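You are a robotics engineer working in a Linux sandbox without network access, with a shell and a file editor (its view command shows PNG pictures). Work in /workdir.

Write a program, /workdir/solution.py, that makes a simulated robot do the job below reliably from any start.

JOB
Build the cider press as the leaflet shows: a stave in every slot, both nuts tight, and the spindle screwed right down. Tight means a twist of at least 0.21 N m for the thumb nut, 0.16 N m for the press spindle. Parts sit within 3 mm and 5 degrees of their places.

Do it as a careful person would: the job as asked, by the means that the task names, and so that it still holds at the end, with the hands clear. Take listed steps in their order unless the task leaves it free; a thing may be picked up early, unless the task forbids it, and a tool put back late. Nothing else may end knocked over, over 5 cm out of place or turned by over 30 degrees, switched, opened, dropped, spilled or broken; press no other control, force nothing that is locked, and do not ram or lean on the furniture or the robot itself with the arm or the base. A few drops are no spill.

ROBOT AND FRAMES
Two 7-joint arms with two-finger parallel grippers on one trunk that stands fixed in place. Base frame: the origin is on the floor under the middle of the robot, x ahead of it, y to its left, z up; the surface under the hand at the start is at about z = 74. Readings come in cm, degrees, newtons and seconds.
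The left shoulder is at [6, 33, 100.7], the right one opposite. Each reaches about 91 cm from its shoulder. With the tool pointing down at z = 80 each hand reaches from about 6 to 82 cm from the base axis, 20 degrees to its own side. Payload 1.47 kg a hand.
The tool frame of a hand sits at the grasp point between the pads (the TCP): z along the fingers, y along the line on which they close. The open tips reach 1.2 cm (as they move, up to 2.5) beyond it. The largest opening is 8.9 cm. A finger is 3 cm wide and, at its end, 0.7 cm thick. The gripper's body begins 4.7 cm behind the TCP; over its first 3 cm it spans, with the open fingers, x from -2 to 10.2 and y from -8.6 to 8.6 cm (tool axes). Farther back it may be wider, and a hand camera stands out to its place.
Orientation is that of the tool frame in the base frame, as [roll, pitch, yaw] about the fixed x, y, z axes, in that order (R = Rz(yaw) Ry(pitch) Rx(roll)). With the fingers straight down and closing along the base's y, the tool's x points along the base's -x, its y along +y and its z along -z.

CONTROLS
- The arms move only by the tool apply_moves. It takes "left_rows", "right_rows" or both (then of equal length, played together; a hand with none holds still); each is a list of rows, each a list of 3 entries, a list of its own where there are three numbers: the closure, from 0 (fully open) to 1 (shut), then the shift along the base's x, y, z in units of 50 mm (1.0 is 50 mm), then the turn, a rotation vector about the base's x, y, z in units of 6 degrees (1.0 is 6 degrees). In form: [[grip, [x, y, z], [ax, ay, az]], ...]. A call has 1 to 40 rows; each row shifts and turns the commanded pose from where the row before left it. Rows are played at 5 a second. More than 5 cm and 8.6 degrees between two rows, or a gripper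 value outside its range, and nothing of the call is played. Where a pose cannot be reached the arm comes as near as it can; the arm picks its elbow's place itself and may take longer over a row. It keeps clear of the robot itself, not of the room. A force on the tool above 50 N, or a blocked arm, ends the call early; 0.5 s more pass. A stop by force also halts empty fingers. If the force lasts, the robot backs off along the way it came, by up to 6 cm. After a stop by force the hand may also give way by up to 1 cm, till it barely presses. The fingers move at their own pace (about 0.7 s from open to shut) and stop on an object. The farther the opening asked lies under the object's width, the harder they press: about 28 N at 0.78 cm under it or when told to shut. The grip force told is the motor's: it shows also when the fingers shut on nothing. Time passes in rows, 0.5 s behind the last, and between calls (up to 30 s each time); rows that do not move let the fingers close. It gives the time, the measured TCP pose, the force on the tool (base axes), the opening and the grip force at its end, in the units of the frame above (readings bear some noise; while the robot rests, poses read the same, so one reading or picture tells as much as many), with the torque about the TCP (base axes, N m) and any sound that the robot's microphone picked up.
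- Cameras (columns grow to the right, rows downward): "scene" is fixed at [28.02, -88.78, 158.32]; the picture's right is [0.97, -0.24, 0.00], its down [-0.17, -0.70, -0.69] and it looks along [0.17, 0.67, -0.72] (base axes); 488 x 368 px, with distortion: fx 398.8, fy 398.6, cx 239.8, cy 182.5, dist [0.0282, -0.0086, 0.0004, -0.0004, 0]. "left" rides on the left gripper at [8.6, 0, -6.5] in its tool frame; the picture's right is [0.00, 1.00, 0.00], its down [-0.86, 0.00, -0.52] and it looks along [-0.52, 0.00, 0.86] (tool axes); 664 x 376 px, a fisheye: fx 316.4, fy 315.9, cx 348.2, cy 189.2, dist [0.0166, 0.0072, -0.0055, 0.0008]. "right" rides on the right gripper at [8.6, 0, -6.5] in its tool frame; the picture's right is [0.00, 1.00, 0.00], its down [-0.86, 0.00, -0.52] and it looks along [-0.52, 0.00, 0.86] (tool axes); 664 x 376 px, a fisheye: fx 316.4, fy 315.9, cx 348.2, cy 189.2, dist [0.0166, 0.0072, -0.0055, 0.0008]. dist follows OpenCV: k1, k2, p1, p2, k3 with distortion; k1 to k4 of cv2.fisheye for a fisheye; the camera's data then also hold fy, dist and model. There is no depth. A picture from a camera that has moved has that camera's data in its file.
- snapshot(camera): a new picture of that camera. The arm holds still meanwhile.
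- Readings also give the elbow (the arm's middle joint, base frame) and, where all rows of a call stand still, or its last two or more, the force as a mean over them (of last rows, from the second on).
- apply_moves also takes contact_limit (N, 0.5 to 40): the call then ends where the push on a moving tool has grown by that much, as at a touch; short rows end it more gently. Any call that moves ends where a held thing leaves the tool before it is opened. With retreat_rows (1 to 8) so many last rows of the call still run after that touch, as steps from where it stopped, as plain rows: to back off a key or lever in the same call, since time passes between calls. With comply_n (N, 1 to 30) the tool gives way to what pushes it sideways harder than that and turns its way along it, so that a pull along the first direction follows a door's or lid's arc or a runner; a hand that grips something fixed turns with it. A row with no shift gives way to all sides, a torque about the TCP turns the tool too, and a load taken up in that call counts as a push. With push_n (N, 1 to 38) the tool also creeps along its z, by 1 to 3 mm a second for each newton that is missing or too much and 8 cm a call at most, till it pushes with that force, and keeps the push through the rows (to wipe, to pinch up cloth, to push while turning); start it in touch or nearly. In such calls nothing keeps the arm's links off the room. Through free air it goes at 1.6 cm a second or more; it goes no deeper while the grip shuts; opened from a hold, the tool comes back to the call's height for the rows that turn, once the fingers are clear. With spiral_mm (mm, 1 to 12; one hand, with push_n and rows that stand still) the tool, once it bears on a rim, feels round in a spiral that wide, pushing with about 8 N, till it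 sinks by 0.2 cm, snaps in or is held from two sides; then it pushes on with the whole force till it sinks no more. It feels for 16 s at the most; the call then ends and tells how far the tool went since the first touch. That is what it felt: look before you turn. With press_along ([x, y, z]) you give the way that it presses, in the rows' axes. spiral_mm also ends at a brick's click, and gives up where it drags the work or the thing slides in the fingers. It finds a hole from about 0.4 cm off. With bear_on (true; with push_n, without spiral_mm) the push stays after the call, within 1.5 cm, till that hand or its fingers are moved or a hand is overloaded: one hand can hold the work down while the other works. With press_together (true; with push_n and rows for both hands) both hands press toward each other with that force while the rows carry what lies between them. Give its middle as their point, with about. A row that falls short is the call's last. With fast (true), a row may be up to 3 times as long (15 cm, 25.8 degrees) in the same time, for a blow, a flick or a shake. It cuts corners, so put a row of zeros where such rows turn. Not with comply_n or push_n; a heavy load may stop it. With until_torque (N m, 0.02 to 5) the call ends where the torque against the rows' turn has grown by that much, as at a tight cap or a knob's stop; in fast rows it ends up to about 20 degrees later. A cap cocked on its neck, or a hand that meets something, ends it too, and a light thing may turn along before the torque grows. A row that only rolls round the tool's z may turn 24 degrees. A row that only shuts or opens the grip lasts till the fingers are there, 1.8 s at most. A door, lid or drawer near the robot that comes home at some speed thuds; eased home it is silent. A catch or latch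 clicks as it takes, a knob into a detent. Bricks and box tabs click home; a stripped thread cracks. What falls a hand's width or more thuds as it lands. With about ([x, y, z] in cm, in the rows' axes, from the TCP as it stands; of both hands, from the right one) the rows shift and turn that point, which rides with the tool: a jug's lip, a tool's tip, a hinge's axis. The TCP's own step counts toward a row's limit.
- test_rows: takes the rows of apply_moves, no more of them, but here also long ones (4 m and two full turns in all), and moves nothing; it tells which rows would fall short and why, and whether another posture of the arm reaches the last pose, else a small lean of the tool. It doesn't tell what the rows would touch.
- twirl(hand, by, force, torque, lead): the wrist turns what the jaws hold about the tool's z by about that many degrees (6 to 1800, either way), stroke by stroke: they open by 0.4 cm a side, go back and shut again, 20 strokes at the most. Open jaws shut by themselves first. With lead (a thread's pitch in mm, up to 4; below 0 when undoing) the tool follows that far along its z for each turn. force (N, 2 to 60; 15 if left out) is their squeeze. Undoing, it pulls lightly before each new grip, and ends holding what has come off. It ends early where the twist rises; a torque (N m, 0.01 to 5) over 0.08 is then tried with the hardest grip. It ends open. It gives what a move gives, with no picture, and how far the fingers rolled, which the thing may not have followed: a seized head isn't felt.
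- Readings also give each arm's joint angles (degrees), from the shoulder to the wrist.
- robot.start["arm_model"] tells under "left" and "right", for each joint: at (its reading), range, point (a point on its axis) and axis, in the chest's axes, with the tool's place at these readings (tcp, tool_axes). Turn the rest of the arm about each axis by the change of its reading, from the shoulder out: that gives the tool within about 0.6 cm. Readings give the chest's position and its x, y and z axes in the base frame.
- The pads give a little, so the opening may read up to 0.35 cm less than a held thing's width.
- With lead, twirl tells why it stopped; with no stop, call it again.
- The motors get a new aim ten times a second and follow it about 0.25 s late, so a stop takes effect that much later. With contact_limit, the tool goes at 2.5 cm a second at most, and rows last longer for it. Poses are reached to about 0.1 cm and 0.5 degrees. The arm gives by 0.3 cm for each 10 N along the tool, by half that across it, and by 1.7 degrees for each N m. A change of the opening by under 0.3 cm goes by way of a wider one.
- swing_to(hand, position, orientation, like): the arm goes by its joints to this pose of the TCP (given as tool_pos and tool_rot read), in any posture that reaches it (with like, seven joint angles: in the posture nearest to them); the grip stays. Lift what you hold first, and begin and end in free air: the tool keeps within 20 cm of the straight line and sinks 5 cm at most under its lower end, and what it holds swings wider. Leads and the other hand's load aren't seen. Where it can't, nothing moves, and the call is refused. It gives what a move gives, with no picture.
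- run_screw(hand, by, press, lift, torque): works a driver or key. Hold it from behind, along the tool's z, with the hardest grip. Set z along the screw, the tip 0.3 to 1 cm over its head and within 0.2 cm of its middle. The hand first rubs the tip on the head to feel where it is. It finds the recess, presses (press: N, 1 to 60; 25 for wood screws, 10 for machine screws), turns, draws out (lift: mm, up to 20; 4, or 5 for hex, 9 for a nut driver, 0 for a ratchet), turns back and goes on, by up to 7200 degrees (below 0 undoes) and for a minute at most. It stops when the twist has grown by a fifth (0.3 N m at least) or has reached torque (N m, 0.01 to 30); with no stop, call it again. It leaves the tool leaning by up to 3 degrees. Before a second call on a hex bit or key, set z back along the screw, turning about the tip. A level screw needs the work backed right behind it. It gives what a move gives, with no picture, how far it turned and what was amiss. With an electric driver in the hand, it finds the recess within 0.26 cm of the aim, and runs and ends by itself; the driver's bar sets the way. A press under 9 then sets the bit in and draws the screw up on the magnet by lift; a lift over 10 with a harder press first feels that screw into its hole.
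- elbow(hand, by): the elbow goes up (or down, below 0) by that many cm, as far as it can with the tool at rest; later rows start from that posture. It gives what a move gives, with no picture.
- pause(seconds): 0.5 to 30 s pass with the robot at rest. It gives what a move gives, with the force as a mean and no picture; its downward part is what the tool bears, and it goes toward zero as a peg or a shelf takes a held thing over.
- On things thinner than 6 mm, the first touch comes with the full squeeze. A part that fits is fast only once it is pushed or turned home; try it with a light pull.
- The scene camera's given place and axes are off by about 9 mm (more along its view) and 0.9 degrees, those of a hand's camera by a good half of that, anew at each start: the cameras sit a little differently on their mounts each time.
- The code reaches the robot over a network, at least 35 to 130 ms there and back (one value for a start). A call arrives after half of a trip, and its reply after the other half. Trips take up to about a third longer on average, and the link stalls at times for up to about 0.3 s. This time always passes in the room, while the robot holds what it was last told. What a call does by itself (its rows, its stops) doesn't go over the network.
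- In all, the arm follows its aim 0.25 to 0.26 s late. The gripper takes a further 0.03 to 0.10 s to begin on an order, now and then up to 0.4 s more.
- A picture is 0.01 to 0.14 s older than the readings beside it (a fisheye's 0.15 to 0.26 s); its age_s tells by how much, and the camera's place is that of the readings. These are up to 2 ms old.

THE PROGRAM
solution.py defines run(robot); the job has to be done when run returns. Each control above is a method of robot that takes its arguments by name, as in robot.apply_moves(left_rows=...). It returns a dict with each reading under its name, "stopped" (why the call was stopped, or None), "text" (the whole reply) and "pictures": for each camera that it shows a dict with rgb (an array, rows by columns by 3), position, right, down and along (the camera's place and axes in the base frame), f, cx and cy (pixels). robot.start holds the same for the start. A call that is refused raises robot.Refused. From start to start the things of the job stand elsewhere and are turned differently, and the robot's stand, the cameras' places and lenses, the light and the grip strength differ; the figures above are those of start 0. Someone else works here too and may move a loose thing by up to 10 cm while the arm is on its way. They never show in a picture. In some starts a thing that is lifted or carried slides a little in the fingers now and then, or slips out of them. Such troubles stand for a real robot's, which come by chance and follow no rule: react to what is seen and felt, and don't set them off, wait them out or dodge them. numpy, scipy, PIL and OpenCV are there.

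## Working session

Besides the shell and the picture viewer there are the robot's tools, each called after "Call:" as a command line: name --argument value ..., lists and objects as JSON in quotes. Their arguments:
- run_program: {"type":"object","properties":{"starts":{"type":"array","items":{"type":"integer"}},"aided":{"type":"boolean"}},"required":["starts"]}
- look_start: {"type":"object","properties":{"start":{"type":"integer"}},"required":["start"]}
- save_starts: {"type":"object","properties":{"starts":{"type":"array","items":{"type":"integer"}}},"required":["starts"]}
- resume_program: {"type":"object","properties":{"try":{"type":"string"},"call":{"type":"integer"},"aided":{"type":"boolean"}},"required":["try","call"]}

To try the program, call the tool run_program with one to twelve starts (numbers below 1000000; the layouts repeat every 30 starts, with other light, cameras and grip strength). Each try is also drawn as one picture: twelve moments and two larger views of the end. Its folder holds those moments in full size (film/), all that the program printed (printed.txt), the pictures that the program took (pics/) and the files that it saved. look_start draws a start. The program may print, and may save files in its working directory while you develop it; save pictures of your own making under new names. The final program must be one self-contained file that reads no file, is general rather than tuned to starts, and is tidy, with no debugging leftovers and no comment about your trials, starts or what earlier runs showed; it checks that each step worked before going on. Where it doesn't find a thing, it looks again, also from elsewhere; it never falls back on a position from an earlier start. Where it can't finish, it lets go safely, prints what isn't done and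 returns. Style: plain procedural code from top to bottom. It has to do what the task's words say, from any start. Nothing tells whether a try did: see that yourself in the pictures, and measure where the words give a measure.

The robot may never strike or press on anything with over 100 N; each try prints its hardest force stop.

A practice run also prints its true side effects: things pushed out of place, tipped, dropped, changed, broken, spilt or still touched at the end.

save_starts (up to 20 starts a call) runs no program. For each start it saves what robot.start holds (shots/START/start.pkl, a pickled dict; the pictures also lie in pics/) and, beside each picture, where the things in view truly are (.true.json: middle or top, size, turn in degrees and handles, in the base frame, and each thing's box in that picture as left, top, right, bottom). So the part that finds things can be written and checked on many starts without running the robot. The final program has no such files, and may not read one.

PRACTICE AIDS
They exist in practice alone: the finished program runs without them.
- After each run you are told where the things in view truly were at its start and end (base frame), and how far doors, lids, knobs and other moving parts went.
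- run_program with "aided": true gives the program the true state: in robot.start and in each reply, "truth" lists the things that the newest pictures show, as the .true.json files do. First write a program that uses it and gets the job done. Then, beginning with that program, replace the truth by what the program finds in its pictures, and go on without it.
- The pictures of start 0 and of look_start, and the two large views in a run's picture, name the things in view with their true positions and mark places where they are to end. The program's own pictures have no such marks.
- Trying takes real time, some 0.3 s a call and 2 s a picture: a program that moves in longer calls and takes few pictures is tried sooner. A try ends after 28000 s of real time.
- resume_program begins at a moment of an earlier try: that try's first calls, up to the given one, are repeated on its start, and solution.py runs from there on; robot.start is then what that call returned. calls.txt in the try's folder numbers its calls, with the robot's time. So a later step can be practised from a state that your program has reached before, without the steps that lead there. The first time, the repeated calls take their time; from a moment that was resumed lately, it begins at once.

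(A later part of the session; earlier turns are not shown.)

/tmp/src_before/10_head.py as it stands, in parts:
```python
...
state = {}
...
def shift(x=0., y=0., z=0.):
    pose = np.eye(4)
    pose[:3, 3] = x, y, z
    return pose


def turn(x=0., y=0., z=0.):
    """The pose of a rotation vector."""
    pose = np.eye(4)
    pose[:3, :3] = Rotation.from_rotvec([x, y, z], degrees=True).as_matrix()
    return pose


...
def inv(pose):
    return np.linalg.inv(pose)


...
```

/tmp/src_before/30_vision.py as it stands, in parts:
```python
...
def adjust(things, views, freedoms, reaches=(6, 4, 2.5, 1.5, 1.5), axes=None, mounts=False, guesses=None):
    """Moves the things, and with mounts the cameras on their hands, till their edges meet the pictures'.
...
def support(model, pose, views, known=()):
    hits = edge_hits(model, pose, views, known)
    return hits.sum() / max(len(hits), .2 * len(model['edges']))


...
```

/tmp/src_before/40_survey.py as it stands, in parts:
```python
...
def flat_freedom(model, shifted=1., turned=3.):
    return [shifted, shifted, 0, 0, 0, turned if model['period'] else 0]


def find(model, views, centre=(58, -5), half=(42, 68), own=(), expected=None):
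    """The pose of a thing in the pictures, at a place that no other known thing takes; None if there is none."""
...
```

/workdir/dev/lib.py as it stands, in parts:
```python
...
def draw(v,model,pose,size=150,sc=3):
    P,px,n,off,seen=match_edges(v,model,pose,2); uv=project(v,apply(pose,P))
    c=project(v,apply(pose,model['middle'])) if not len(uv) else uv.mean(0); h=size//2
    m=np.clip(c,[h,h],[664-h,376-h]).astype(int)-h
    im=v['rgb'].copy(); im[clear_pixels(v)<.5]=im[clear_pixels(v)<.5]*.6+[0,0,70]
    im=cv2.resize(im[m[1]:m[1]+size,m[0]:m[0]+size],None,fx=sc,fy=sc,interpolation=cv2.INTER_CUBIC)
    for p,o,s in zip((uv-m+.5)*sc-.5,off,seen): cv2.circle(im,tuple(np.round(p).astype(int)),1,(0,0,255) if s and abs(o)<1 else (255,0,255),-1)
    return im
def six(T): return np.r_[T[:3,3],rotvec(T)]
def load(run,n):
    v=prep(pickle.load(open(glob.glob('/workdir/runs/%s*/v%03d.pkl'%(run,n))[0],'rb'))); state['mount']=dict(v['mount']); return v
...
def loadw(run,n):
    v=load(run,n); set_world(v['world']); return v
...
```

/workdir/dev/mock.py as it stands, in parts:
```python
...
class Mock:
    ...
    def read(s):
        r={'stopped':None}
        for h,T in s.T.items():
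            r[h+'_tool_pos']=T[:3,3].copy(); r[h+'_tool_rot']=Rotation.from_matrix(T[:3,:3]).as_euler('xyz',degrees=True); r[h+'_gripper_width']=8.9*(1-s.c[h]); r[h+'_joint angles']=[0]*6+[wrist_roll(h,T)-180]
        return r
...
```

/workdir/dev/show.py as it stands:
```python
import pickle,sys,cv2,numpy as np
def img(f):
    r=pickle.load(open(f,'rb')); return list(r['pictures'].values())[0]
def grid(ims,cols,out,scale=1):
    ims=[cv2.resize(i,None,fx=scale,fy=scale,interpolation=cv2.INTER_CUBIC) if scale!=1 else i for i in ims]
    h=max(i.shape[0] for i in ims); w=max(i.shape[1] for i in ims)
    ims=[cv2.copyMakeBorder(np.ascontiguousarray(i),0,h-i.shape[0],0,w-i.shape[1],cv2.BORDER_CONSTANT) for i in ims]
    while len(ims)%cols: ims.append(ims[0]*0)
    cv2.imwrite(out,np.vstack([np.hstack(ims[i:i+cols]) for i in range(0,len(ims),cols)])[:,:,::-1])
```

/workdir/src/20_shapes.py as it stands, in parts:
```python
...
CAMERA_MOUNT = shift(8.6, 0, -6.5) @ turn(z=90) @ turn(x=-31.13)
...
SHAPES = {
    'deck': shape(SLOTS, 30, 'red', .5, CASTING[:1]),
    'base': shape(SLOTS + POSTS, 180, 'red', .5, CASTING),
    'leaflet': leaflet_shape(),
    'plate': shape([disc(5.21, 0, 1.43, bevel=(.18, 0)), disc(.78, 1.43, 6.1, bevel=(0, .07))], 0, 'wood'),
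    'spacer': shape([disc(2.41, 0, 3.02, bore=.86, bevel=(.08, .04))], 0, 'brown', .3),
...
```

Call:
run_program --starts '[240,241,242,258,259,261,263,264,265,266,267,269]'

```text
start 240: the program ran to its end; ended at 1921 s after 781 calls; force stops 0; side effects: none; picture: runs/031_start240/film.png
truly, at the start (base frame, cm): oak stave middle [38.9, 17.7, 79.8], turned -78.0 degrees; oak stave middle [39.8, 13.8, 79.8], turned -78.0 degrees; oak stave middle [40.6, 9.9, 79.8], turned -78.0 degrees; oak stave middle [44.6, 19.0, 79.8], turned -78.0 degrees; oak stave middle [45.4, 15.1, 79.8], turned -78.0 degrees; oak stave middle [46.3, 11.1, 79.8], turned -78.0 degrees; oak stave middle [40.8, -30.4, 79.8], turned -83.0 degrees; oak stave middle [41.3, -34.3, 79.8], turned -83.0 degrees; oak stave middle [41.8, -38.3, 79.8], turned -83.0 degrees; oak stave middle [46.6, -29.6, 79.8], turned -83.0 degrees; oak stave middle [47.1, -33.6, 79.8], turned -83.0 degrees; oak stave middle [47.5, -37.6, 79.8], turned -83.0 degrees; pressing plate middle [49.9, -54.0, 77.0], turned -99.0 degrees; spacer block middle [56.7, -28.3, 75.5], turned 168.0 degrees; iron thrust block middle [34.8, -35.8, 75.6], turned -171.0 degrees; basket hoop middle [62.3, 14.9, 75.0], turned -119.0 degrees
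truly, at the end (base frame, cm): oak stave middle [48.3, -7.0, 81.8], turned -120.0 degrees; oak stave middle [53.5, -4.0, 81.8], turned 180.0 degrees; oak stave middle [58.7, -7.0, 81.8], turned 120.0 degrees; oak stave middle [56.5, -4.8, 81.8], turned 150.0 degrees; oak stave middle [59.5, -10.0, 81.8], turned -90.0 degrees; oak stave middle [53.5, -16.0, 81.8], turned 0.0 degrees; oak stave middle [50.5, -15.2, 81.8], turned 150.0 degrees; oak stave middle [47.5, -10.0, 81.8], turned 90.0 degrees; oak stave middle [58.7, -13.0, 81.8], turned 60.0 degrees; oak stave middle [56.5, -15.2, 81.8], turned 30.0 degrees; oak stave middle [48.3, -13.0, 81.8], turned 120.0 degrees; pressing plate middle [53.5, -10.1, 81.8], turned -38.0 degrees; spacer block middle [53.6, -10.1, 81.7], turned -161.0 degrees; iron thrust block middle [53.6, -10.0, 84.8], turned -141.0 degrees; basket hoop middle [53.5, -10.0, 86.5], turned -59.0 degrees; cross beam middle [53.5, -10.0, 90.3], turned -90.0 degrees
Trying again, as the beam is not where it was.
Trying again, as the beam has slipped out of the fingers.
Trying again, as the nut has slipped out of the fingers.
The press is built.

start 241: the program ran to its end; ended at 1581 s after 611 calls; force stops 0; side effects: none; picture: runs/031_start241/film.png
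truly, at the start (base frame, cm): oak stave middle [48.2, 32.2, 79.8], turned -122.0 degrees; oak stave middle [46.1, 28.8, 79.8], turned -122.0 degrees; oak stave middle [44.0, 25.4, 79.8], turned -122.0 degrees; oak stave middle [53.1, 29.2, 79.8], turned -122.0 degrees; oak stave middle [51.0, 25.8, 79.8], turned -122.0 degrees; oak stave middle [48.9, 22.3, 79.8], turned -122.0 degrees; oak stave middle [49.1, -12.6, 79.8], turned -99.0 degrees; oak stave middle [48.5, -16.6, 79.8], turned -99.0 degrees; oak stave middle [47.9, -20.5, 79.8], turned -99.0 degrees; oak stave middle [54.9, -13.5, 79.8], turned -99.0 degrees; oak stave middle [54.2, -17.5, 79.8], turned -99.0 degrees; oak stave middle [53.6, -21.4, 79.8], turned -99.0 degrees; pressing plate middle [47.4, -34.1, 77.0], turned 167.0 degrees; spacer block middle [70.0, -21.6, 75.5], turned -94.0 degrees; iron thrust block middle [58.8, -35.1, 75.6], turned -170.0 degrees; basket hoop middle [68.4, 28.3, 75.0], turned 147.0 degrees
truly, at the end (base frame, cm): oak stave middle [53.3, 8.0, 81.8], turned 60.0 degrees; oak stave middle [55.5, 10.2, 81.8], turned 30.0 degrees; oak stave middle [58.5, 11.0, 81.8], turned 180.0 degrees; oak stave middle [58.5, -1.0, 81.8], turned 0.0 degrees; oak stave middle [61.5, 10.2, 81.8], turned 150.0 degrees; oak stave middle [63.7, 8.0, 81.8], turned 120.0 degrees; oak stave middle [64.5, 5.0, 81.8], turned -90.0 degrees; oak stave middle [63.7, 2.0, 81.8], turned 60.0 degrees; oak stave middle [53.3, 2.0, 81.8], turned -60.0 degrees; oak stave middle [61.5, -0.2, 81.8], turned 30.0 degrees; oak stave middle [52.5, 5.0, 81.8], turned 90.0 degrees; oak stave middle [55.5, -0.2, 81.8], turned -30.0 degrees; pressing plate middle [58.5, 5.0, 81.8], turned -162.0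 degrees; spacer block middle [58.5, 5.0, 81.7], turned 175.0 degrees; iron thrust block middle [58.6, 5.0, 84.8], turned -19.0 degrees; basket hoop middle [58.5, 5.1, 86.5], turned 117.0 degrees
The press is built.

start 242: the program ran to its end; ended at 1601 s after 634 calls; force stops 0; side effects: none; picture: runs/031_start242/film.png
truly, at the start (base frame, cm): oak stave middle [32.6, 19.8, 79.8], turned -90.0 degrees; oak stave middle [32.7, 15.8, 79.8], turned -90.0 degrees; oak stave middle [32.7, 11.8, 79.8], turned -90.0 degrees; oak stave middle [38.4, 19.8, 79.8], turned -90.0 degrees; oak stave middle [38.5, 15.8, 79.8], turned -90.0 degrees; oak stave middle [38.5, 11.8, 79.8], turned -90.0 degrees; oak stave middle [36.5, -32.3, 79.8], turned -70.0 degrees; oak stave middle [37.8, -36.1, 79.8], turned -70.0 degrees; oak stave middle [39.2, -39.9, 79.8], turned -70.0 degrees; oak stave middle [41.9, -30.4, 79.8], turned -70.0 degrees; oak stave middle [43.3, -34.2, 79.8], turned -70.0 degrees; oak stave middle [44.6, -37.9, 79.8], turned -70.0 degrees; pressing plate middle [59.4, -29.2, 77.0], turned -49.0 degrees; spacer block middle [72.9, -44.4, 75.5], turned -64.0 degrees; iron thrust block middle [29.6, -31.7, 75.6], turned -107.0 degrees; basket hoop middle [52.6, 11.1, 75.0], turned 31.0 degrees
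truly, at the end (base frame, cm): oak stave middle [45.5, -4.8, 81.8], turned -150.0 degrees; oak stave middle [48.5, -16.0, 81.8], turned -180.0 degrees; oak stave middle [51.5, -4.8, 81.8], turned 150.0 degrees; oak stave middle [48.5, -4.0, 81.8], turned -180.0 degrees; oak stave middle [53.7, -7.0, 81.8], turned 120.0 degrees; oak stave middle [54.5, -10.0, 81.8], turned -90.0 degrees; oak stave middle [43.3, -7.0, 81.8], turned -120.0 degrees; oak stave middle [45.5, -15.2, 81.8], turned 150.0 degrees; oak stave middle [42.5, -10.0, 81.8], turned 90.0 degrees; oak stave middle [53.7, -13.0, 81.8], turned 60.0 degrees; oak stave middle [51.5, -15.2, 81.8], turned 30.0 degrees; oak stave middle [43.3, -13.0, 81.8], turned 120.0 degrees; pressing plate middle [48.7, -10.0, 81.8], turned -19.0 degrees; spacer block middle [48.6, -10.1, 81.7], turned -109.0 degrees; iron thrust block middle [48.6, -10.1, 84.8], turned -17.0 degrees; basket hoop middle [48.5, -10.0, 86.5], turned 32.0 degrees
The press is built.

start 258: the program ran to its end; ended at 1705 s after 668 calls; force stops 0; side effects: none; picture: runs/031_start258/film.png
truly, at the start (base frame, cm): oak stave middle [32.8, 22.4, 79.8], turned -73.0 degrees; oak stave middle [34.0, 18.6, 79.8], turned -73.0 degrees; oak stave middle [35.2, 14.8, 79.8], turned -73.0 degrees; oak stave middle [38.3, 24.1, 79.8], turned -73.0 degrees; oak stave middle [39.5, 20.3, 79.8], turned -73.0 degrees; oak stave middle [40.7, 16.5, 79.8], turned -73.0 degrees; oak stave middle [27.8, -25.6, 79.8], turned -78.0 degrees; oak stave middle [28.6, -29.5, 79.8], turned -78.0 degrees; oak stave middle [29.4, -33.5, 79.8], turned -78.0 degrees; oak stave middle [33.5, -24.5, 79.8], turned -78.0 degrees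; oak stave middle [34.3, -28.4, 79.8], turned -78.0 degrees; oak stave middle [35.1, -32.3, 79.8], turned -78.0 degrees; pressing plate middle [27.3, -4.7, 77.1], turned -106.0 degrees; spacer block middle [47.6, -30.3, 75.5], turned -33.0 degrees; iron thrust block middle [53.3, -18.7, 75.6], turned 155.0 degrees; basket hoop middle [55.8, 20.6, 75.0], turned -83.0 degrees
truly, at the end (base frame, cm): oak stave middle [43.5, -11.0, 81.8], turned -180.0 degrees; oak stave middle [46.5, -10.2, 81.8], turned -150.0 degrees; oak stave middle [48.7, -8.0, 81.8], turned -120.0 degrees; oak stave middle [46.5, 0.2, 81.8], turned 150.0 degrees; oak stave middle [48.7, -2.0, 81.8], turned 120.0 degrees; oak stave middle [49.5, -5.0, 81.8], turned -90.0 degrees; oak stave middle [40.5, -10.2, 81.8], turned 150.0 degrees; oak stave middle [40.5, 0.2, 81.8], turned -150.0 degrees; oak stave middle [37.5, -5.0, 81.8], turned -90.0 degrees; oak stave middle [43.5, 1.0, 81.8], turned 0.0 degrees; oak stave middle [38.3, -8.0, 81.8], turned -60.0 degrees; oak stave middle [38.3, -2.0, 81.8], turned 60.0 degrees; pressing plate middle [43.4, -4.9, 81.8], turned 58.0 degrees; iron thrust block middle [43.5, -4.9, 84.8], turned -175.0 degrees; basket hoop middle [43.5, -5.0, 86.5], turned -114.0 degrees; cross beam middle [43.5, -4.9, 90.3], turned -90.0 degrees
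Trying again, as the plate has slipped out of the fingers.
The press is built.

start 259: the program ran to its end; ended at 1664 s after 642 calls; force stops 0; side effects: none; picture: runs/031_start259/film.png
truly, at the start (base frame, cm): oak stave middle [50.7, 29.8, 79.8], turned -125.0 degrees; oak stave middle [48.4, 26.5, 79.8], turned -125.0 degrees; oak stave middle [46.1, 23.3, 79.8], turned -125.0 degrees; oak stave middle [55.4, 26.5, 79.8], turned -125.0 degrees; oak stave middle [53.1, 23.2, 79.8], turned -125.0 degrees; oak stave middle [50.8, 19.9, 79.8], turned -125.0 degrees; oak stave middle [50.9, -18.9, 79.8], turned -74.0 degrees; oak stave middle [52.0, -22.8, 79.8], turned -74.0 degrees; oak stave middle [53.1, -26.6, 79.8], turned -74.0 degrees; oak stave middle [56.5, -17.3, 79.8], turned -74.0 degrees; oak stave middle [57.6, -21.2, 79.8], turned -74.0 degrees; oak stave middle [58.7, -25.0, 79.8], turned -74.0 degrees; pressing plate middle [71.7, -16.7, 77.0], turned -92.0 degrees; spacer block middle [48.2, -2.5, 75.5], turned -147.0 degrees; iron thrust block middle [64.1, -33.8, 75.6], turned -29.0 degrees; basket hoop middle [73.3, 30.5, 75.0], turned 13.0 degrees
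truly, at the end (base frame, cm): oak stave middle [58.3, 8.0, 81.8], turned 60.0 degrees; oak stave middle [60.5, 10.2, 81.8], turned 30.0 degrees; oak stave middle [63.5, 11.0, 81.8], turned 180.0 degrees; oak stave middle [66.5, 10.2, 81.8], turned 150.0 degrees; oak stave middle [68.7, 8.0, 81.8], turned 120.0 degrees; oak stave middle [69.5, 5.0, 81.8], turned -90.0 degrees; oak stave middle [63.5, -1.0, 81.8], turned 0.0 degrees; oak stave middle [60.5, -0.2, 81.8], turned 150.0 degrees; oak stave middle [57.5, 5.0, 81.8], turned 90.0 degrees; oak stave middle [68.7, 2.0, 81.8], turned -120.0 degrees; oak stave middle [66.5, -0.2, 81.8], turned 30.0 degrees; oak stave middle [58.3, 2.0, 81.8], turned 120.0 degrees; pressing plate middle [63.6, 5.0, 81.8], turned -76.0 degrees; spacer block middle [63.7, 5.0, 81.7], turned -146.0 degrees; iron thrust block middle [63.6, 5.1, 84.8], turned 1.0 degrees; basket hoop middle [63.5, 4.9, 86.5], turned -16.0 degrees
The press is built.

start 261: the program ran to its end; ended at 1680 s after 675 calls; force stops 0; side effects: none; picture: runs/031_start261/film.png
truly, at the start (base frame, cm): oak stave middle [37.4, 24.7, 79.8], turned -108.0 degrees; oak stave middle [36.2, 20.9, 79.8], turned -108.0 degrees; oak stave middle [35.0, 17.1, 79.8], turned -108.0 degrees; oak stave middle [42.9, 22.9, 79.8], turned -108.0 degrees; oak stave middle [41.7, 19.1, 79.8], turned -108.0 degrees; oak stave middle [40.5, 15.3, 79.8], turned -108.0 degrees; oak stave middle [41.8, -17.5, 79.8], turned -110.0 degrees; oak stave middle [40.5, -21.3, 79.8], turned -110.0 degrees; oak stave middle [39.1, -25.1, 79.8], turned -110.0 degrees; oak stave middle [47.3, -19.5, 79.8], turned -110.0 degrees; oak stave middle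 [45.9, -23.3, 79.8], turned -110.0 degrees; oak stave middle [44.6, -27.0, 79.8], turned -110.0 degrees; pressing plate middle [33.7, -3.5, 77.1], turned -146.0 degrees; spacer block middle [28.9, -16.5, 75.5], turned -71.0 degrees; iron thrust block middle [49.0, -41.8, 75.6], turned -29.0 degrees; basket hoop middle [56.4, 21.8, 75.0], turned -109.0 degrees
truly, at the end (base frame, cm): oak stave middle [43.3, -3.0, 81.8], turned -60.0 degrees; oak stave middle [48.5, 6.0, 81.8], turned 180.0 degrees; oak stave middle [51.5, 5.2, 81.8], turned 150.0 degrees; oak stave middle [48.5, -6.0, 81.8], turned 180.0 degrees; oak stave middle [53.7, 3.0, 81.8], turned 120.0 degrees; oak stave middle [54.5, 0.0, 81.8], turned -90.0 degrees; oak stave middle [53.7, -3.0, 81.8], turned -120.0 degrees; oak stave middle [45.5, -5.2, 81.8], turned -30.0 degrees; oak stave middle [42.5, 0.0, 81.8], turned 90.0 degrees; oak stave middle [51.5, -5.2, 81.8], turned -150.0 degrees; pressing plate middle [48.5, -0.2, 81.8], turned -144.0 degrees; spacer block middle [48.6, -0.2, 81.7], turned -25.0 degrees; iron thrust block middle [48.5, -0.1, 84.8], turned 32.0 degrees; basket hoop middle [48.5, 0.0, 86.5], turned -139.0 degrees; cross beam middle [48.6, 0.1, 90.3], turned 90.0 degrees; thumb nut middle [48.5, 10.4, 92.0], turned -43.0 degrees
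Trying again, as the plate has slipped out of the fingers.
Trying again, as the plate has slipped out of the fingers.
The press is built.

start 263: the program ran to its end; ended at 1719 s after 699 calls; force stops 0; side effects: none; picture: runs/031_start263/film.png
truly, at the start (base frame, cm): oak stave middle [40.7, 27.6, 79.8], turned -78.0 degrees; oak stave middle [41.5, 23.7, 79.8], turned -78.0 degrees; oak stave middle [42.3, 19.8, 79.8], turned -78.0 degrees; oak stave middle [46.4, 28.8, 79.8], turned -78.0 degrees; oak stave middle [47.2, 24.8, 79.8], turned -78.0 degrees; oak stave middle [48.0, 20.9, 79.8], turned -78.0 degrees; oak stave middle [36.0, -12.3, 79.8], turned -87.0 degrees; oak stave middle [36.2, -16.3, 79.8], turned -87.0 degrees; oak stave middle [36.4, -20.3, 79.8], turned -87.0 degrees; oak stave middle [41.8, -12.0, 79.8], turned -87.0 degrees; oak stave middle [42.0, -16.0, 79.8], turned -87.0 degrees; oak stave middle [42.2, -20.0, 79.8], turned -87.0 degrees; pressing plate middle [54.1, -16.4, 77.0], turned -90.0 degrees; spacer block middle [59.7, -26.0, 75.5], turned 179.0 degrees; iron thrust block middle [73.7, -28.5, 75.6], turned -24.0 degrees; basket hoop middle [61.0, 18.0, 75.0], turned -94.0 degrees
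truly, at the end (base frame, cm): oak stave middle [45.5, -5.2, 81.8], turned -30.0 degrees; oak stave middle [51.5, 5.2, 81.8], turned 150.0 degrees; oak stave middle [53.7, 3.0, 81.8], turned 120.0 degrees; oak stave middle [43.3, -3.0, 81.8], turned 120.0 degrees; oak stave middle [54.5, 0.0, 81.8], turned -90.0 degrees; oak stave middle [51.5, -5.2, 81.8], turned -150.0 degrees; oak stave middle [48.5, 6.0, 81.8], turned 0.0 degrees; oak stave middle [48.5, -6.0, 81.8], turned 180.0 degrees; oak stave middle [53.7, -3.1, 81.8], turned -120.0 degrees; pressing plate middle [48.4, 0.0, 81.8], turned -62.0 degrees; spacer block middle [48.4, 0.0, 81.7], turned -165.0 degrees; iron thrust block middle [48.4, 0.0, 84.8], turned 67.0 degrees; basket hoop middle [48.5, 0.0, 86.5], turned -123.0 degrees; cross beam middle [48.6, -0.1, 90.3], turned -90.0 degrees; thumb nut middle [48.5, 10.4, 92.0], turned 64.0 degrees; thumb nut middle [48.5, -10.4, 92.0], turned -51.0 degrees
Trying again, as the plate is not where it was.
Trying again, as the spacer has slipped out of the fingers.
Trying again, as the nut has slipped out of the fingers.
The press is built.

start 264: the program ran to its end; ended at 1678 s after 665 calls; force stops 0; side effects: none; picture: runs/031_start264/film.png
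truly, at the start (base frame, cm): oak stave middle [36.0, 14.3, 79.8], turned -83.0 degrees; oak stave middle [36.4, 10.4, 79.8], turned -83.0 degrees; oak stave middle [36.9, 6.4, 79.8], turned -83.0 degrees; oak stave middle [41.7, 15.0, 79.8], turned -83.0 degrees; oak stave middle [42.2, 11.1, 79.8], turned -83.0 degrees; oak stave middle [42.7, 7.1, 79.8], turned -83.0 degrees; oak stave middle [38.0, -20.4, 79.8], turned -80.0 degrees; oak stave middle [38.7, -24.3, 79.8], turned -80.0 degrees; oak stave middle [39.4, -28.2, 79.8], turned -80.0 degrees; oak stave middle [43.7, -19.4, 79.8], turned -80.0 degrees; oak stave middle [44.4, -23.3, 79.8], turned -80.0 degrees; oak stave middle [45.1, -27.2, 79.8], turned -80.0 degrees; pressing plate middle [58.3, -22.6, 77.0], turned -79.0 degrees; spacer block middle [41.4, -42.4, 75.5], turned 115.0 degrees; iron thrust block middle [64.2, -49.9, 75.6], turned 131.0 degrees; basket hoop middle [59.0, 25.8, 75.0], turned 171.0 degrees
truly, at the end (base frame, cm): oak stave middle [43.3, -8.0, 81.8], turned -60.0 degrees; oak stave middle [45.5, 0.2, 81.8], turned -150.0 degrees; oak stave middle [53.7, -2.0, 81.8], turned 120.0 degrees; oak stave middle [51.5, 0.2, 81.8], turned 150.0 degrees; oak stave middle [54.5, -5.0, 81.8], turned -90.0 degrees; oak stave middle [42.5, -5.0, 81.8], turned 90.0 degrees; oak stave middle [51.5, -10.2, 81.8], turned -150.0 degrees; oak stave middle [45.5, -10.2, 81.8], turned -30.0 degrees; oak stave middle [48.5, 1.0, 81.8], turned 180.0 degrees; oak stave middle [43.3, -2.0, 81.8], turned -120.0 degrees; oak stave middle [53.7, -8.0, 81.8], turned -120.0 degrees; oak stave middle [48.5, -11.0, 81.8], turned 180.0 degrees; pressing plate middle [48.7, -5.0, 81.8], turned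 -63.0 degrees; spacer block middle [48.7, -5.0, 81.7], turned 131.0 degrees; iron thrust block middle [48.7, -5.1, 84.8], turned 177.0 degrees; basket hoop middle [48.6, -5.0, 86.5], turned 113.0 degrees
Trying again, as the stave has slipped out of the fingers.
Trying again, as the fingers touched something on their way down to the hoop.
The press is built.

start 265: the program ran to its end; ended at 1830 s after 736 calls; force stops 0; side effects: none; picture: runs/031_start265/film.png
truly, at the start (base frame, cm): oak stave middle [41.5, 24.0, 79.8], turned -119.0 degrees; oak stave middle [39.6, 20.5, 79.8], turned -119.0 degrees; oak stave middle [37.6, 16.9, 79.8], turned -119.0 degrees; oak stave middle [46.6, 21.2, 79.8], turned -119.0 degrees; oak stave middle [44.7, 17.7, 79.8], turned -119.0 degrees; oak stave middle [42.7, 14.1, 79.8], turned -119.0 degrees; oak stave middle [39.3, -19.5, 79.8], turned -82.0 degrees; oak stave middle [39.8, -23.5, 79.8], turned -82.0 degrees; oak stave middle [40.4, -27.4, 79.8], turned -82.0 degrees; oak stave middle [45.0, -18.7, 79.8], turned -82.0 degrees; oak stave middle [45.6, -22.7, 79.8], turned -82.0 degrees; oak stave middle [46.1, -26.7, 79.8], turned -82.0 degrees; pressing plate middle [66.2, -5.4, 77.0], turned 140.0 degrees; spacer block middle [52.7, -39.8, 75.5], turned 19.0 degrees; iron thrust block middle [40.9, -41.9, 75.6], turned 31.0 degrees; basket hoop middle [63.4, 14.4, 75.0], turned 18.0 degrees
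truly, at the end (base frame, cm): oak stave middle [47.5, -5.0, 81.8], turned -90.0 degrees; oak stave middle [48.3, -8.0, 81.8], turned -60.0 degrees; oak stave middle [53.5, 1.0, 81.8], turned -180.0 degrees; oak stave middle [50.5, 0.2, 81.8], turned 30.0 degrees; oak stave middle [56.5, 0.2, 81.8], turned 150.0 degrees; oak stave middle [58.6, -2.0, 81.8], turned 120.0 degrees; oak stave middle [58.7, -8.0, 81.8], turned -120.0 degrees; oak stave middle [50.5, -10.2, 81.8], turned -30.0 degrees; oak stave middle [53.5, -11.0, 81.8], turned -180.0 degrees; oak stave middle [48.3, -2.0, 81.8], turned -120.0 degrees; oak stave middle [59.5, -5.0, 81.8], turned -90.0 degrees; oak stave middle [56.5, -10.2, 81.8], turned -150.0 degrees; pressing plate middle [53.4, -5.0, 81.8], turned -7.0 degrees; spacer block middle [53.3, -4.9, 81.7], turned 79.0 degrees; iron thrust block middle [53.4, -5.0, 84.8], turned 77.0 degrees; basket hoop middle [53.4, -4.9, 86.5], turned -20.0 degrees
Trying again, as the hoop has slipped out of the fingers.
Trying again, as the nut has slipped out of the fingers.
The press is built.

start 266: the program ran to its end; ended at 192 s after 93 calls; force stops 0; side effects: none; picture: runs/031_start266/film.png
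truly, at the start (base frame, cm): oak stave middle [42.4, 26.1, 79.8], turned -126.0 degrees; oak stave middle [40.0, 22.9, 79.8], turned -126.0 degrees; oak stave middle [37.7, 19.6, 79.8], turned -126.0 degrees; oak stave middle [47.1, 22.7, 79.8], turned -126.0 degrees; oak stave middle [44.7, 19.5, 79.8], turned -126.0 degrees; oak stave middle [42.4, 16.2, 79.8], turned -126.0 degrees; oak stave middle [47.6, -18.0, 79.8], turned -85.0 degrees; oak stave middle [47.9, -22.0, 79.8], turned -85.0 degrees; oak stave middle [48.3, -26.0, 79.8], turned -85.0 degrees; oak stave middle [53.4, -17.5, 79.8], turned -85.0 degrees; oak stave middle [53.7, -21.5, 79.8], turned -85.0 degrees; oak stave middle [54.0, -25.5, 79.8], turned -85.0 degrees; pressing plate middle [64.8, 0.6, 77.0], turned -150.0 degrees; spacer block middle [49.2, -38.2, 75.5], turned 35.0 degrees; iron thrust block middle [63.4, -14.4, 75.6], turned 28.0 degrees; basket hoop middle [69.7, 23.1, 75.0], turned -87.0 degrees
truly, at the end (base frame, cm): oak stave middle [42.4, 26.1, 79.8], turned -126.0 degrees; oak stave middle [40.0, 22.9, 79.8], turned -126.0 degrees; oak stave middle [37.7, 19.6, 79.8], turned -126.0 degrees; oak stave middle [47.1, 22.7, 79.8], turned -126.0 degrees; oak stave middle [44.7, 19.5, 79.8], turned -126.0 degrees; oak stave middle [42.4, 16.2, 79.8], turned -126.0 degrees; oak stave middle [47.6, -18.0, 79.8], turned -85.0 degrees; oak stave middle [47.9, -22.0, 79.8], turned -85.0 degrees; oak stave middle [48.3, -26.0, 79.8], turned -85.0 degrees; oak stave middle [53.4, -17.5, 79.8], turned -85.0 degrees; oak stave middle [53.7, -21.5, 79.8], turned -85.0 degrees; oak stave middle [54.0, -25.5, 79.8], turned -85.0 degrees; pressing plate middle [64.8, 0.6,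 77.0], turned -150.0 degrees; spacer block middle [49.2, -38.2, 75.5], turned 35.0 degrees; iron thrust block middle [63.4, -14.4, 75.6], turned 28.0 degrees; basket hoop middle [69.7, 23.1, 75.0], turned -87.0 degrees
Stopping, as not found: spindle. Not done: plate, spacer, thrust block, staves, hoop, beam, nuts, spindle.

start 267: the program ran to its end; ended at 1673 s after 657 calls; force stops 0; side effects: none; picture: runs/031_start267/film.png
truly, at the start (base frame, cm): oak stave middle [39.0, 24.0, 79.8], turned -93.0 degrees; oak stave middle [38.8, 20.0, 79.8], turned -93.0 degrees; oak stave middle [38.6, 16.0, 79.8], turned -93.0 degrees; oak stave middle [44.8, 23.7, 79.8], turned -93.0 degrees; oak stave middle [44.6, 19.7, 79.8], turned -93.0 degrees; oak stave middle [44.4, 15.7, 79.8], turned -93.0 degrees; oak stave middle [42.2, -18.7, 79.8], turned -106.0 degrees; oak stave middle [41.1, -22.5, 79.8], turned -106.0 degrees; oak stave middle [40.0, -26.4, 79.8], turned -106.0 degrees; oak stave middle [47.8, -20.3, 79.8], turned -106.0 degrees; oak stave middle [46.7, -24.2, 79.8], turned -106.0 degrees; oak stave middle [45.6, -28.0, 79.8], turned -106.0 degrees; pressing plate middle [61.2, -11.0, 77.0], turned -63.0 degrees; spacer block middle [41.8, -38.4, 75.5], turned 175.0 degrees; iron thrust block middle [57.6, -24.1, 75.6], turned 126.0 degrees; basket hoop middle [61.0, 21.0, 75.0], turned -85.0 degrees
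truly, at the end (base frame, cm): oak stave middle [48.5, 6.0, 81.8], turned -180.0 degrees; oak stave middle [51.5, 5.2, 81.8], turned 150.0 degrees; oak stave middle [53.7, 3.0, 81.8], turned 120.0 degrees; oak stave middle [45.5, 5.2, 81.8], turned -150.0 degrees; oak stave middle [54.5, 0.0, 81.8], turned -90.0 degrees; oak stave middle [42.5, 0.0, 81.8], turned -90.0 degrees; oak stave middle [43.3, 3.0, 81.8], turned -120.0 degrees; oak stave middle [51.5, -5.2, 81.8], turned -150.0 degrees; oak stave middle [45.5, -5.2, 81.8], turned -30.0 degrees; oak stave middle [48.5, -6.0, 81.8], turned 180.0 degrees; oak stave middle [53.7, -3.0, 81.8], turned -120.0 degrees; oak stave middle [43.3, -3.0, 81.8], turned -60.0 degrees; pressing plate middle [48.6, 0.0, 81.8], turned -33.0 degrees; spacer block middle [48.7, 0.0, 81.7], turned 157.0 degrees; iron thrust block middle [48.6, 0.0, 84.8], turned 126.0 degrees; basket hoop middle [48.5, 0.0, 86.5], turned -115.0 degrees
Trying again, as the spacer has slipped out of the fingers.
The press is built.

start 269: the program ran to its end; ended at 1650 s after 658 calls; force stops 0; side effects: none; picture: runs/031_start269/film.png
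truly, at the start (base frame, cm): oak stave middle [26.3, 16.5, 79.8], turned -66.0 degrees; oak stave middle [27.9, 12.8, 79.8], turned -66.0 degrees; oak stave middle [29.6, 9.2, 79.8], turned -66.0 degrees; oak stave middle [31.6, 18.8, 79.8], turned -66.0 degrees; oak stave middle [33.2, 15.2, 79.8], turned -66.0 degrees; oak stave middle [34.9, 11.5, 79.8], turned -66.0 degrees; oak stave middle [30.8, -19.3, 79.8], turned -64.0 degrees; oak stave middle [32.6, -22.9, 79.8], turned -64.0 degrees; oak stave middle [34.3, -26.5, 79.8], turned -64.0 degrees; oak stave middle [36.0, -16.7, 79.8], turned -64.0 degrees; oak stave middle [37.8, -20.3, 79.8], turned -64.0 degrees; oak stave middle [39.5, -23.9, 79.8], turned -64.0 degrees; pressing plate middle [57.9, -10.5, 77.0], turned 178.0 degrees; spacer block middle [22.8, -23.5, 75.5], turned 53.0 degrees; iron thrust block middle [46.1, -34.5, 75.6], turned -17.0 degrees; basket hoop middle [53.0, 21.9, 75.0], turned 118.0 degrees
truly, at the end (base frame, cm): oak stave middle [38.3, -3.0, 81.8], turned -60.0 degrees; oak stave middle [46.5, 5.2, 81.8], turned 150.0 degrees; oak stave middle [49.5, 0.0, 81.8], turned -90.0 degrees; oak stave middle [40.5, -5.2, 81.8], turned -30.0 degrees; oak stave middle [37.5, 0.0, 81.8], turned -90.0 degrees; oak stave middle [43.5, 6.0, 81.8], turned 0.0 degrees; oak stave middle [40.5, 5.2, 81.8], turned -150.0 degrees; oak stave middle [38.3, 3.0, 81.8], turned -120.0 degrees; oak stave middle [48.7, -3.0, 81.8], turned -120.0 degrees; oak stave middle [46.5, -5.2, 81.8], turned 30.0 degrees; oak stave middle [43.5, -6.0, 81.8], turned 180.0 degrees; pressing plate middle [43.6, 0.0, 81.8], turned 178.0 degrees; iron thrust block middle [43.6, -0.1, 84.8], turned 29.0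 degrees; basket hoop middle [43.5, 0.0, 86.5], turned 88.0 degrees; cross beam middle [43.5, 0.0, 90.3], turned 90.0 degrees; thumb nut middle [43.5, -10.4, 92.0], turned -98.0 degrees
Trying again, as the beam is not where it was.
Trying again, as the spindle is not where it was.
The press is built.
```

```bash
cd /workdir
grep -A8 "find spindle" runs/031_start266/log.txt | cut -c1-150 | head -40; cat dev/stats.py | head -40; python3 dev/stats.py runs/031_start* | tail -40
```

```text
[32 55s] find spindle
[32 55s]   candidate 0.41 [ 63.93 -51.01  74.     0.     0.     4.91]
[32 55s]   candidate 0.32 [ 78.24  -4.42  74.     0.     0.   -15.16]
[32 55s] find spacer
[32 55s]   candidate 0.38 [ 49.29 -38.11  74.     0.     0.    -0.5 ]
[32 55s] find thrust block
[32 55s]   candidate 0.75 [ 63.36 -14.08  74.     0.     0.    -0.5 ]
[32 55s]   candidate 0.26 [ 17.7  -41.49  74.     0.     0.    -0.5 ]
[32 55s]   candidate 0.26 [ 16.17 -25.75  74.     0.     0.    -0.5 ]
--
[61 130s] find spindle
[61 130s]   candidate 0.4 [ 63.98 -51.12  74.     0.     0.     4.38]
[61 130s]   candidate 0.38 [ 77.52 -19.05  74.     0.     0.   -30.37]
[61 130s] find spacer
[61 130s]   candidate 0.57 [ 49.19 -37.78  74.     0.     0.    -0.5 ]
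[64 145s] joints left [6.2, -36.6, -25.7, 130.4, -2.4, 58.2, -27.4]
[65 145s] picture 17
[67 150s] joints left [13.2, 9.7, -30.9, 91.2, 20.6, 56.2, -34.2]
[68 150s] picture 18
--
[90 182s] find spindle
[90 182s]   candidate 0.42 [ 63.97 -51.02  74.     0.     0.     5.98]
[90 182s] TROUBLE not found: spindle
[90 182s] park right [5.9, -34.8, 15.4, 132.1, 4.7, 54.1, 8.9]
[92 191s] joints right [-14.7, 15.2, -13.2, 73.1, 3.4, 92.0, -2.5]
[93 192s]    parked [-21.3, 14.7, -4.8, 73.2, 1.2, 91.9, -1.1]
import sys,glob,re,collections
import numpy as np
S=collections.defaultdict(list)
for d in sys.argv[1:]:
    kind=None; seq=[]
    def flush():
        if kind: S[kind].append((d.split('start')[1],seq))
    for l in open(d+'/log.txt'):
        w=l.split(']',1)[1].split() if ']' in l else []
        if not w: continue
        if w[0]=='PLAN': flush(); kind=w[1]; seq=[]
        elif w[0] in('slide','pushed','slid'): seq.append('%s%.1f'%({'slide':'s','pushed':'P','slid':'V'}[w[0]],float(w[1])))
        elif w[0]=='check':
            n=[float(x) for x in re.findall(r'-?\d+\.\d*',l.split('check')[1])]; seq.append(('c',n[0],np.hypot(n[1],n[2]),n[-1]))
        elif w[0]=='MISHAP': seq.append('M:'+' '.join(w[1:8]))
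    flush()
for k,v in S.items():
    C=np.array([c[1:] for _,s in v for c in s if c[0]=='c'])
    print(k,len(v),'borne min/5%/med',np.percentile(C[:,0],[0,5,50]).round(2),'off med/95/max',np.percentile(C[:,1],[50,95,100]).round(2))
    print('   ',[(n,' '.join(x for x in s if x[0]!='c')) for n,s in v if len([x for x in s if x[0]!='c'])>1 and not (n=='164' and k=='stave')])
plate 17 borne min/5%/med [0.04 0.08 0.86] off med/95/max [0.08 0.17 0.18]
    []
spacer 13 borne min/5%/med [0.64 0.64 0.67] off med/95/max [0.09 0.13 0.14]
    [('267', 's4.6 P4.6 V-0.2 s0.0')]
thrust 11 borne min/5%/med [0.7  0.74 0.85] off med/95/max [0.09 0.12 0.12]
    []
stave 133 borne min/5%/med [0.44 0.63 0.81] off med/95/max [0.06 0.13 0.14]
    [('240', 's1.5 P0.1 s-0.0'), ('240', 's1.5 P0.2 s-0.0'), ('240', 's1.5 P0.0 s0.0'), ('241', 's1.5 P0.1 s0.0'), ('242', 's1.6 P0.0 s-0.0'), ('242', 's1.4 P-0.1 s-0.1'), ('258', 's1.6 P0.0 s0.0'), ('259', 's1.5 P1.5 V-0.1 s1.4 P0.1 s-0.0'), ('263', 's1.5 P0.0 s0.0'), ('264', 's1.6 P0.0 s-0.0'), ('264', 's1.6 P0.1 s0.0'), ('269', 's1.5 P-0.0 s-0.0')]
hoop 13 borne min/5%/med [0.71 0.72 0.75] off med/95/max [0.1  0.14 0.15]
    []
beam 14 borne min/5%/med [0.83 0.84 0.89] off med/95/max [0.07 0.12 0.12]
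    [('242', 's2.2 P0.0 s0.0'), ('263', 's2.2 P-0.0 s-0.0'), ('264', 's2.2 P-0.1 s-0.1')]
nut 28 borne min/5%/med [0.37 0.72 0.82] off med/95/max [0.06 0.1  0.1 ]
    []
spindle 12 borne min/5%/med [0.6  0.62 0.74] off med/95/max [0.07 0.13 0.13]
    []
```

View /workdir/runs/031_start266/film.png

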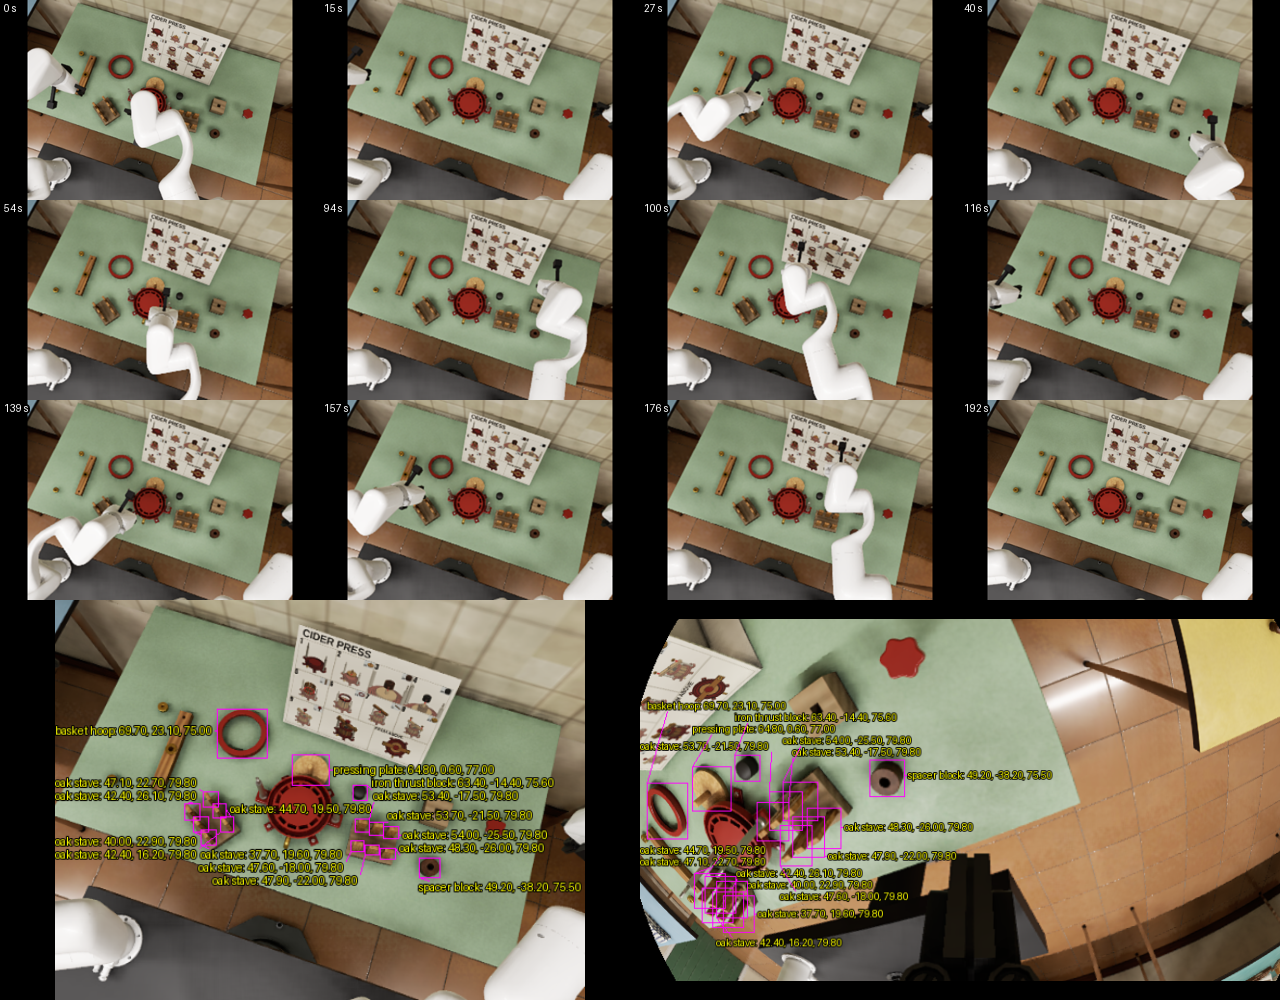

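```bash
cd /workdir; grep -E "find|candidate" runs/031_start266/log.txt | head -32 | cut -c1-100; cat > /tmp/s7.py <<'E'
exec(open('/workdir/dev/lib.py').read())
def dev_note(*a): pass
r='031_start266'; V=[load(r,n) for n in range(1,25)]; loadw(r,24)
print([six(inv(CAMERA_MOUNT)@m) for m in state['mount'].values()])
p=shift(63.95,-51.05,74)@turn(z=5); M=SHAPES['spindle']
ims=[draw(v,M,p,100,3) for v in V[:8] if v['hand']=='right']
print([round(support(M,p,[v]),2) for v in V])
marks=[t for t in state['things'] if t['kind'] not in('arm base','leaflet')]
for t in marks:
    if t['kind']=='rack': t['model']=SHAPES['rack']
print([(t['kind'],round(support(t['model'],t['pose'],V[:8]),2)) for t in marks])
adjust(marks,V[:8],[flat_freedom(t['model']) for t in marks],(6,4,3,2,1.5,1.5),mounts=True)
print([six(inv(CAMERA_MOUNT)@m) for m in state['mount'].values()])
print([(t['kind'],round(support(t['model'],t['pose'],V[:8]),2)) for t in marks])
p=find(M,V[:8]); print(six(p),support(M,p,V[:8])); ims+=[draw(v,M,p,100,3) for v in V[:8] if v['hand']=='right']
grid(ims,4,'/tmp/a.png')
E
python3 /tmp/s7.py; grep -h mounts runs/031_start*/log.txt | cut -c1-200
```

```text
[32 55s]   candidate 0.76 [53.89  1.31 74.    0.    0.   -0.31]
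[32 55s]   candidate 0.56 [54.23  1.46 74.    0.    0.   -0.11]
[32 55s]   candidate 0.68 [54.12  0.83 74.    0.    0.    0.05]
[32 55s]   candidate 0.37 [ 54.08  -0.87  74.     0.     0.   -15.45]
[32 55s]   candidate 0.91 [53.9   0.74 74.    0.    0.   -0.13]
[32 55s]   candidate 0.52 [53.44  1.66 74.    0.    0.    0.19]
[32 55s]   candidate 0.37 [ 55.3    2.16  74.     0.     0.   -15.8 ]
[32 55s]   candidate 0.7 [52.61  1.6  74.    0.    0.    0.18]
[32 55s]   candidate 0.46 [52.96  3.37 74.    0.    0.   13.91]
[32 55s]   candidate 0.34 [ 54.01   0.24  74.     0.     0.   -10.85]
[32 55s]   candidate 0.49 [52.9   0.59 74.    0.    0.    0.47]
[32 55s]   candidate 0.38 [53.59  0.62 74.    0.    0.    0.18]
[32 55s]   candidate 0.31 [ 55.49   1.15  74.     0.     0.   -11.18]
[32 55s] find leaflet
[32 55s] find rack
[32 55s]   candidate 0.71 [42.34 21.48 74.    0.    0.   54.02]
[32 55s]   candidate 0.5 [ 50.83 -21.62  74.     0.     0.   -84.71]
[32 55s] find rack
[32 55s]   candidate 0.5 [ 50.83 -21.62  74.     0.     0.   -84.71]
[32 55s] find beam
[32 55s]   candidate 0.87 [58.28 40.49 74.    0.    0.    2.73]
[32 55s]   candidate 0.66 [60.52 40.58 74.    0.    0.    2.9 ]
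[32 55s]   candidate 0.62 [56.05 40.38 74.    0.    0.    2.7 ]
[32 55s]   candidate 0.48 [47.64 39.98 74.    0.    0.    2.79]
[32 55s]   candidate 0.47 [68.95 41.   74.    0.    0.    2.64]
[32 55s] find hoop
[32 55s]   candidate 0.8 [69.68 23.48 74.    0.    0.   -0.5 ]
[32 55s] find plate
[32 55s]   candidate 0.58 [64.76  0.95 74.    0.    0.   -0.5 ]
[32 55s]   candidate 0.27 [ 65.2  -35.89  74.     0.     0.    -0.5 ]
[32 55s] find spindle
[32 55s]   candidate 0.41 [ 63.93 -51.01  74.     0.     0.     4.91]
[array([-0.15,  0.1 , -0.35, -0.47,  0.74,  0.04]), array([ 0.03, -0.17,  0.63,  0.15,  0.53,  0.22])]
[0.0, 0.0, 0.42, 0.36, 0.43, 0.33, 0.43, 0.45, 0.38, 0.43, 0.5, 0.51, 0.0, 0.0, 0.41, 0.45, 0.0, 0.0, 0.14, 0.14, 0.34, 0.59, 0.39, 0.39]
[('base', 0.67), ('rack', 0.71), ('beam', 0.87), ('hoop', 0.8), ('plate', 0.58), ('thrust block', 0.74), ('nut', 0.84), ('nut', 0.79), ('rack', 0.55), ('spacer', 0.51)]
[array([-0.05,  0.02, -0.42, -0.53,  0.72,  0.04]), array([-0.06, -0.08,  1.38,  0.09,  0.1 ,  0.25])]
[('base', 0.87), ('rack', 0.85), ('beam', 0.92), ('hoop', 0.94), ('plate', 0.78), ('thrust block', 0.93), ('nut', 0.83), ('nut', 0.86), ('rack', 0.82), ('spacer', 0.95)]
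[ 63.71 -50.69  74.     0.     0.     5.76] 0.869140625
[68 142s] mounts [array([-0.06, -0.42, -0.79,  0.11, -0.32, -0.1 ]), array([ 0.84, -0.06,  0.09, -0.77, -0.11, -0.37])]
[71 148s] mounts [array([ 0.42,  0.04,  0.68,  0.35, -0.19, -0.27]), array([-0.21, -0.06,  0.27, -0.01, -0.31, -0.13])]
[68 145s] mounts [array([-0.33, -0.1 , -0.13,  0.07,  0.45,  0.49]), array([ 0.22, -0.24, -0.57, -0.06, -0.04, -0.42])]
[71 148s] mounts [array([ 0.38,  0.59,  0.92, -0.44, -0.42,  0.03]), array([ 0.12, -0.03, -0.24, -0.05, -0.1 , -0.48])]
[71 149s] mounts [array([ 0.36,  0.48, -0.15,  0.59,  0.2 , -0.34]), array([ 0.17,  0.21, -0.05, -0.62,  0.18, -0.18])]
[68 140s] mounts [array([ 0.41,  0.61, -0.24, -0.25, -0.16, -0.17]), array([ 0.17,  0.31,  0.43,  0.25, -0.19, -0.16])]
[68 140s] mounts [array([ 0.17, -0.05,  1.03, -0.16, -0.22,  0.14]), array([-0.38, -0.07, -0.03, -0.25,  0.4 , -0.25])]
[68 142s] mounts [array([-0.68,  0.02,  0.26,  0.13, -0.31, -0.18]), array([ 0.05, -0.27, -0.17, -0.57, -0.23,  0.15])]
[68 141s] mounts [array([-0.11, -0.28, -1.28, -0.25, -0.33,  0.07]), array([-0.05,  0.36,  0.26, -0.43, -0.24, -0.24])]
[71 147s] mounts [array([-0.42, -0.73,  0.91,  0.02,  0.01,  0.27]), array([ 0.5 ,  0.38, -0.53, -0.18,  0.34,  0.48])]
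[68 139s] mounts [array([-0.06,  0.17,  0.38, -0.41, -0.2 ,  0.55]), array([ 0.07,  0.15,  0.24, -0.14, -0.17, -0.24])]
```

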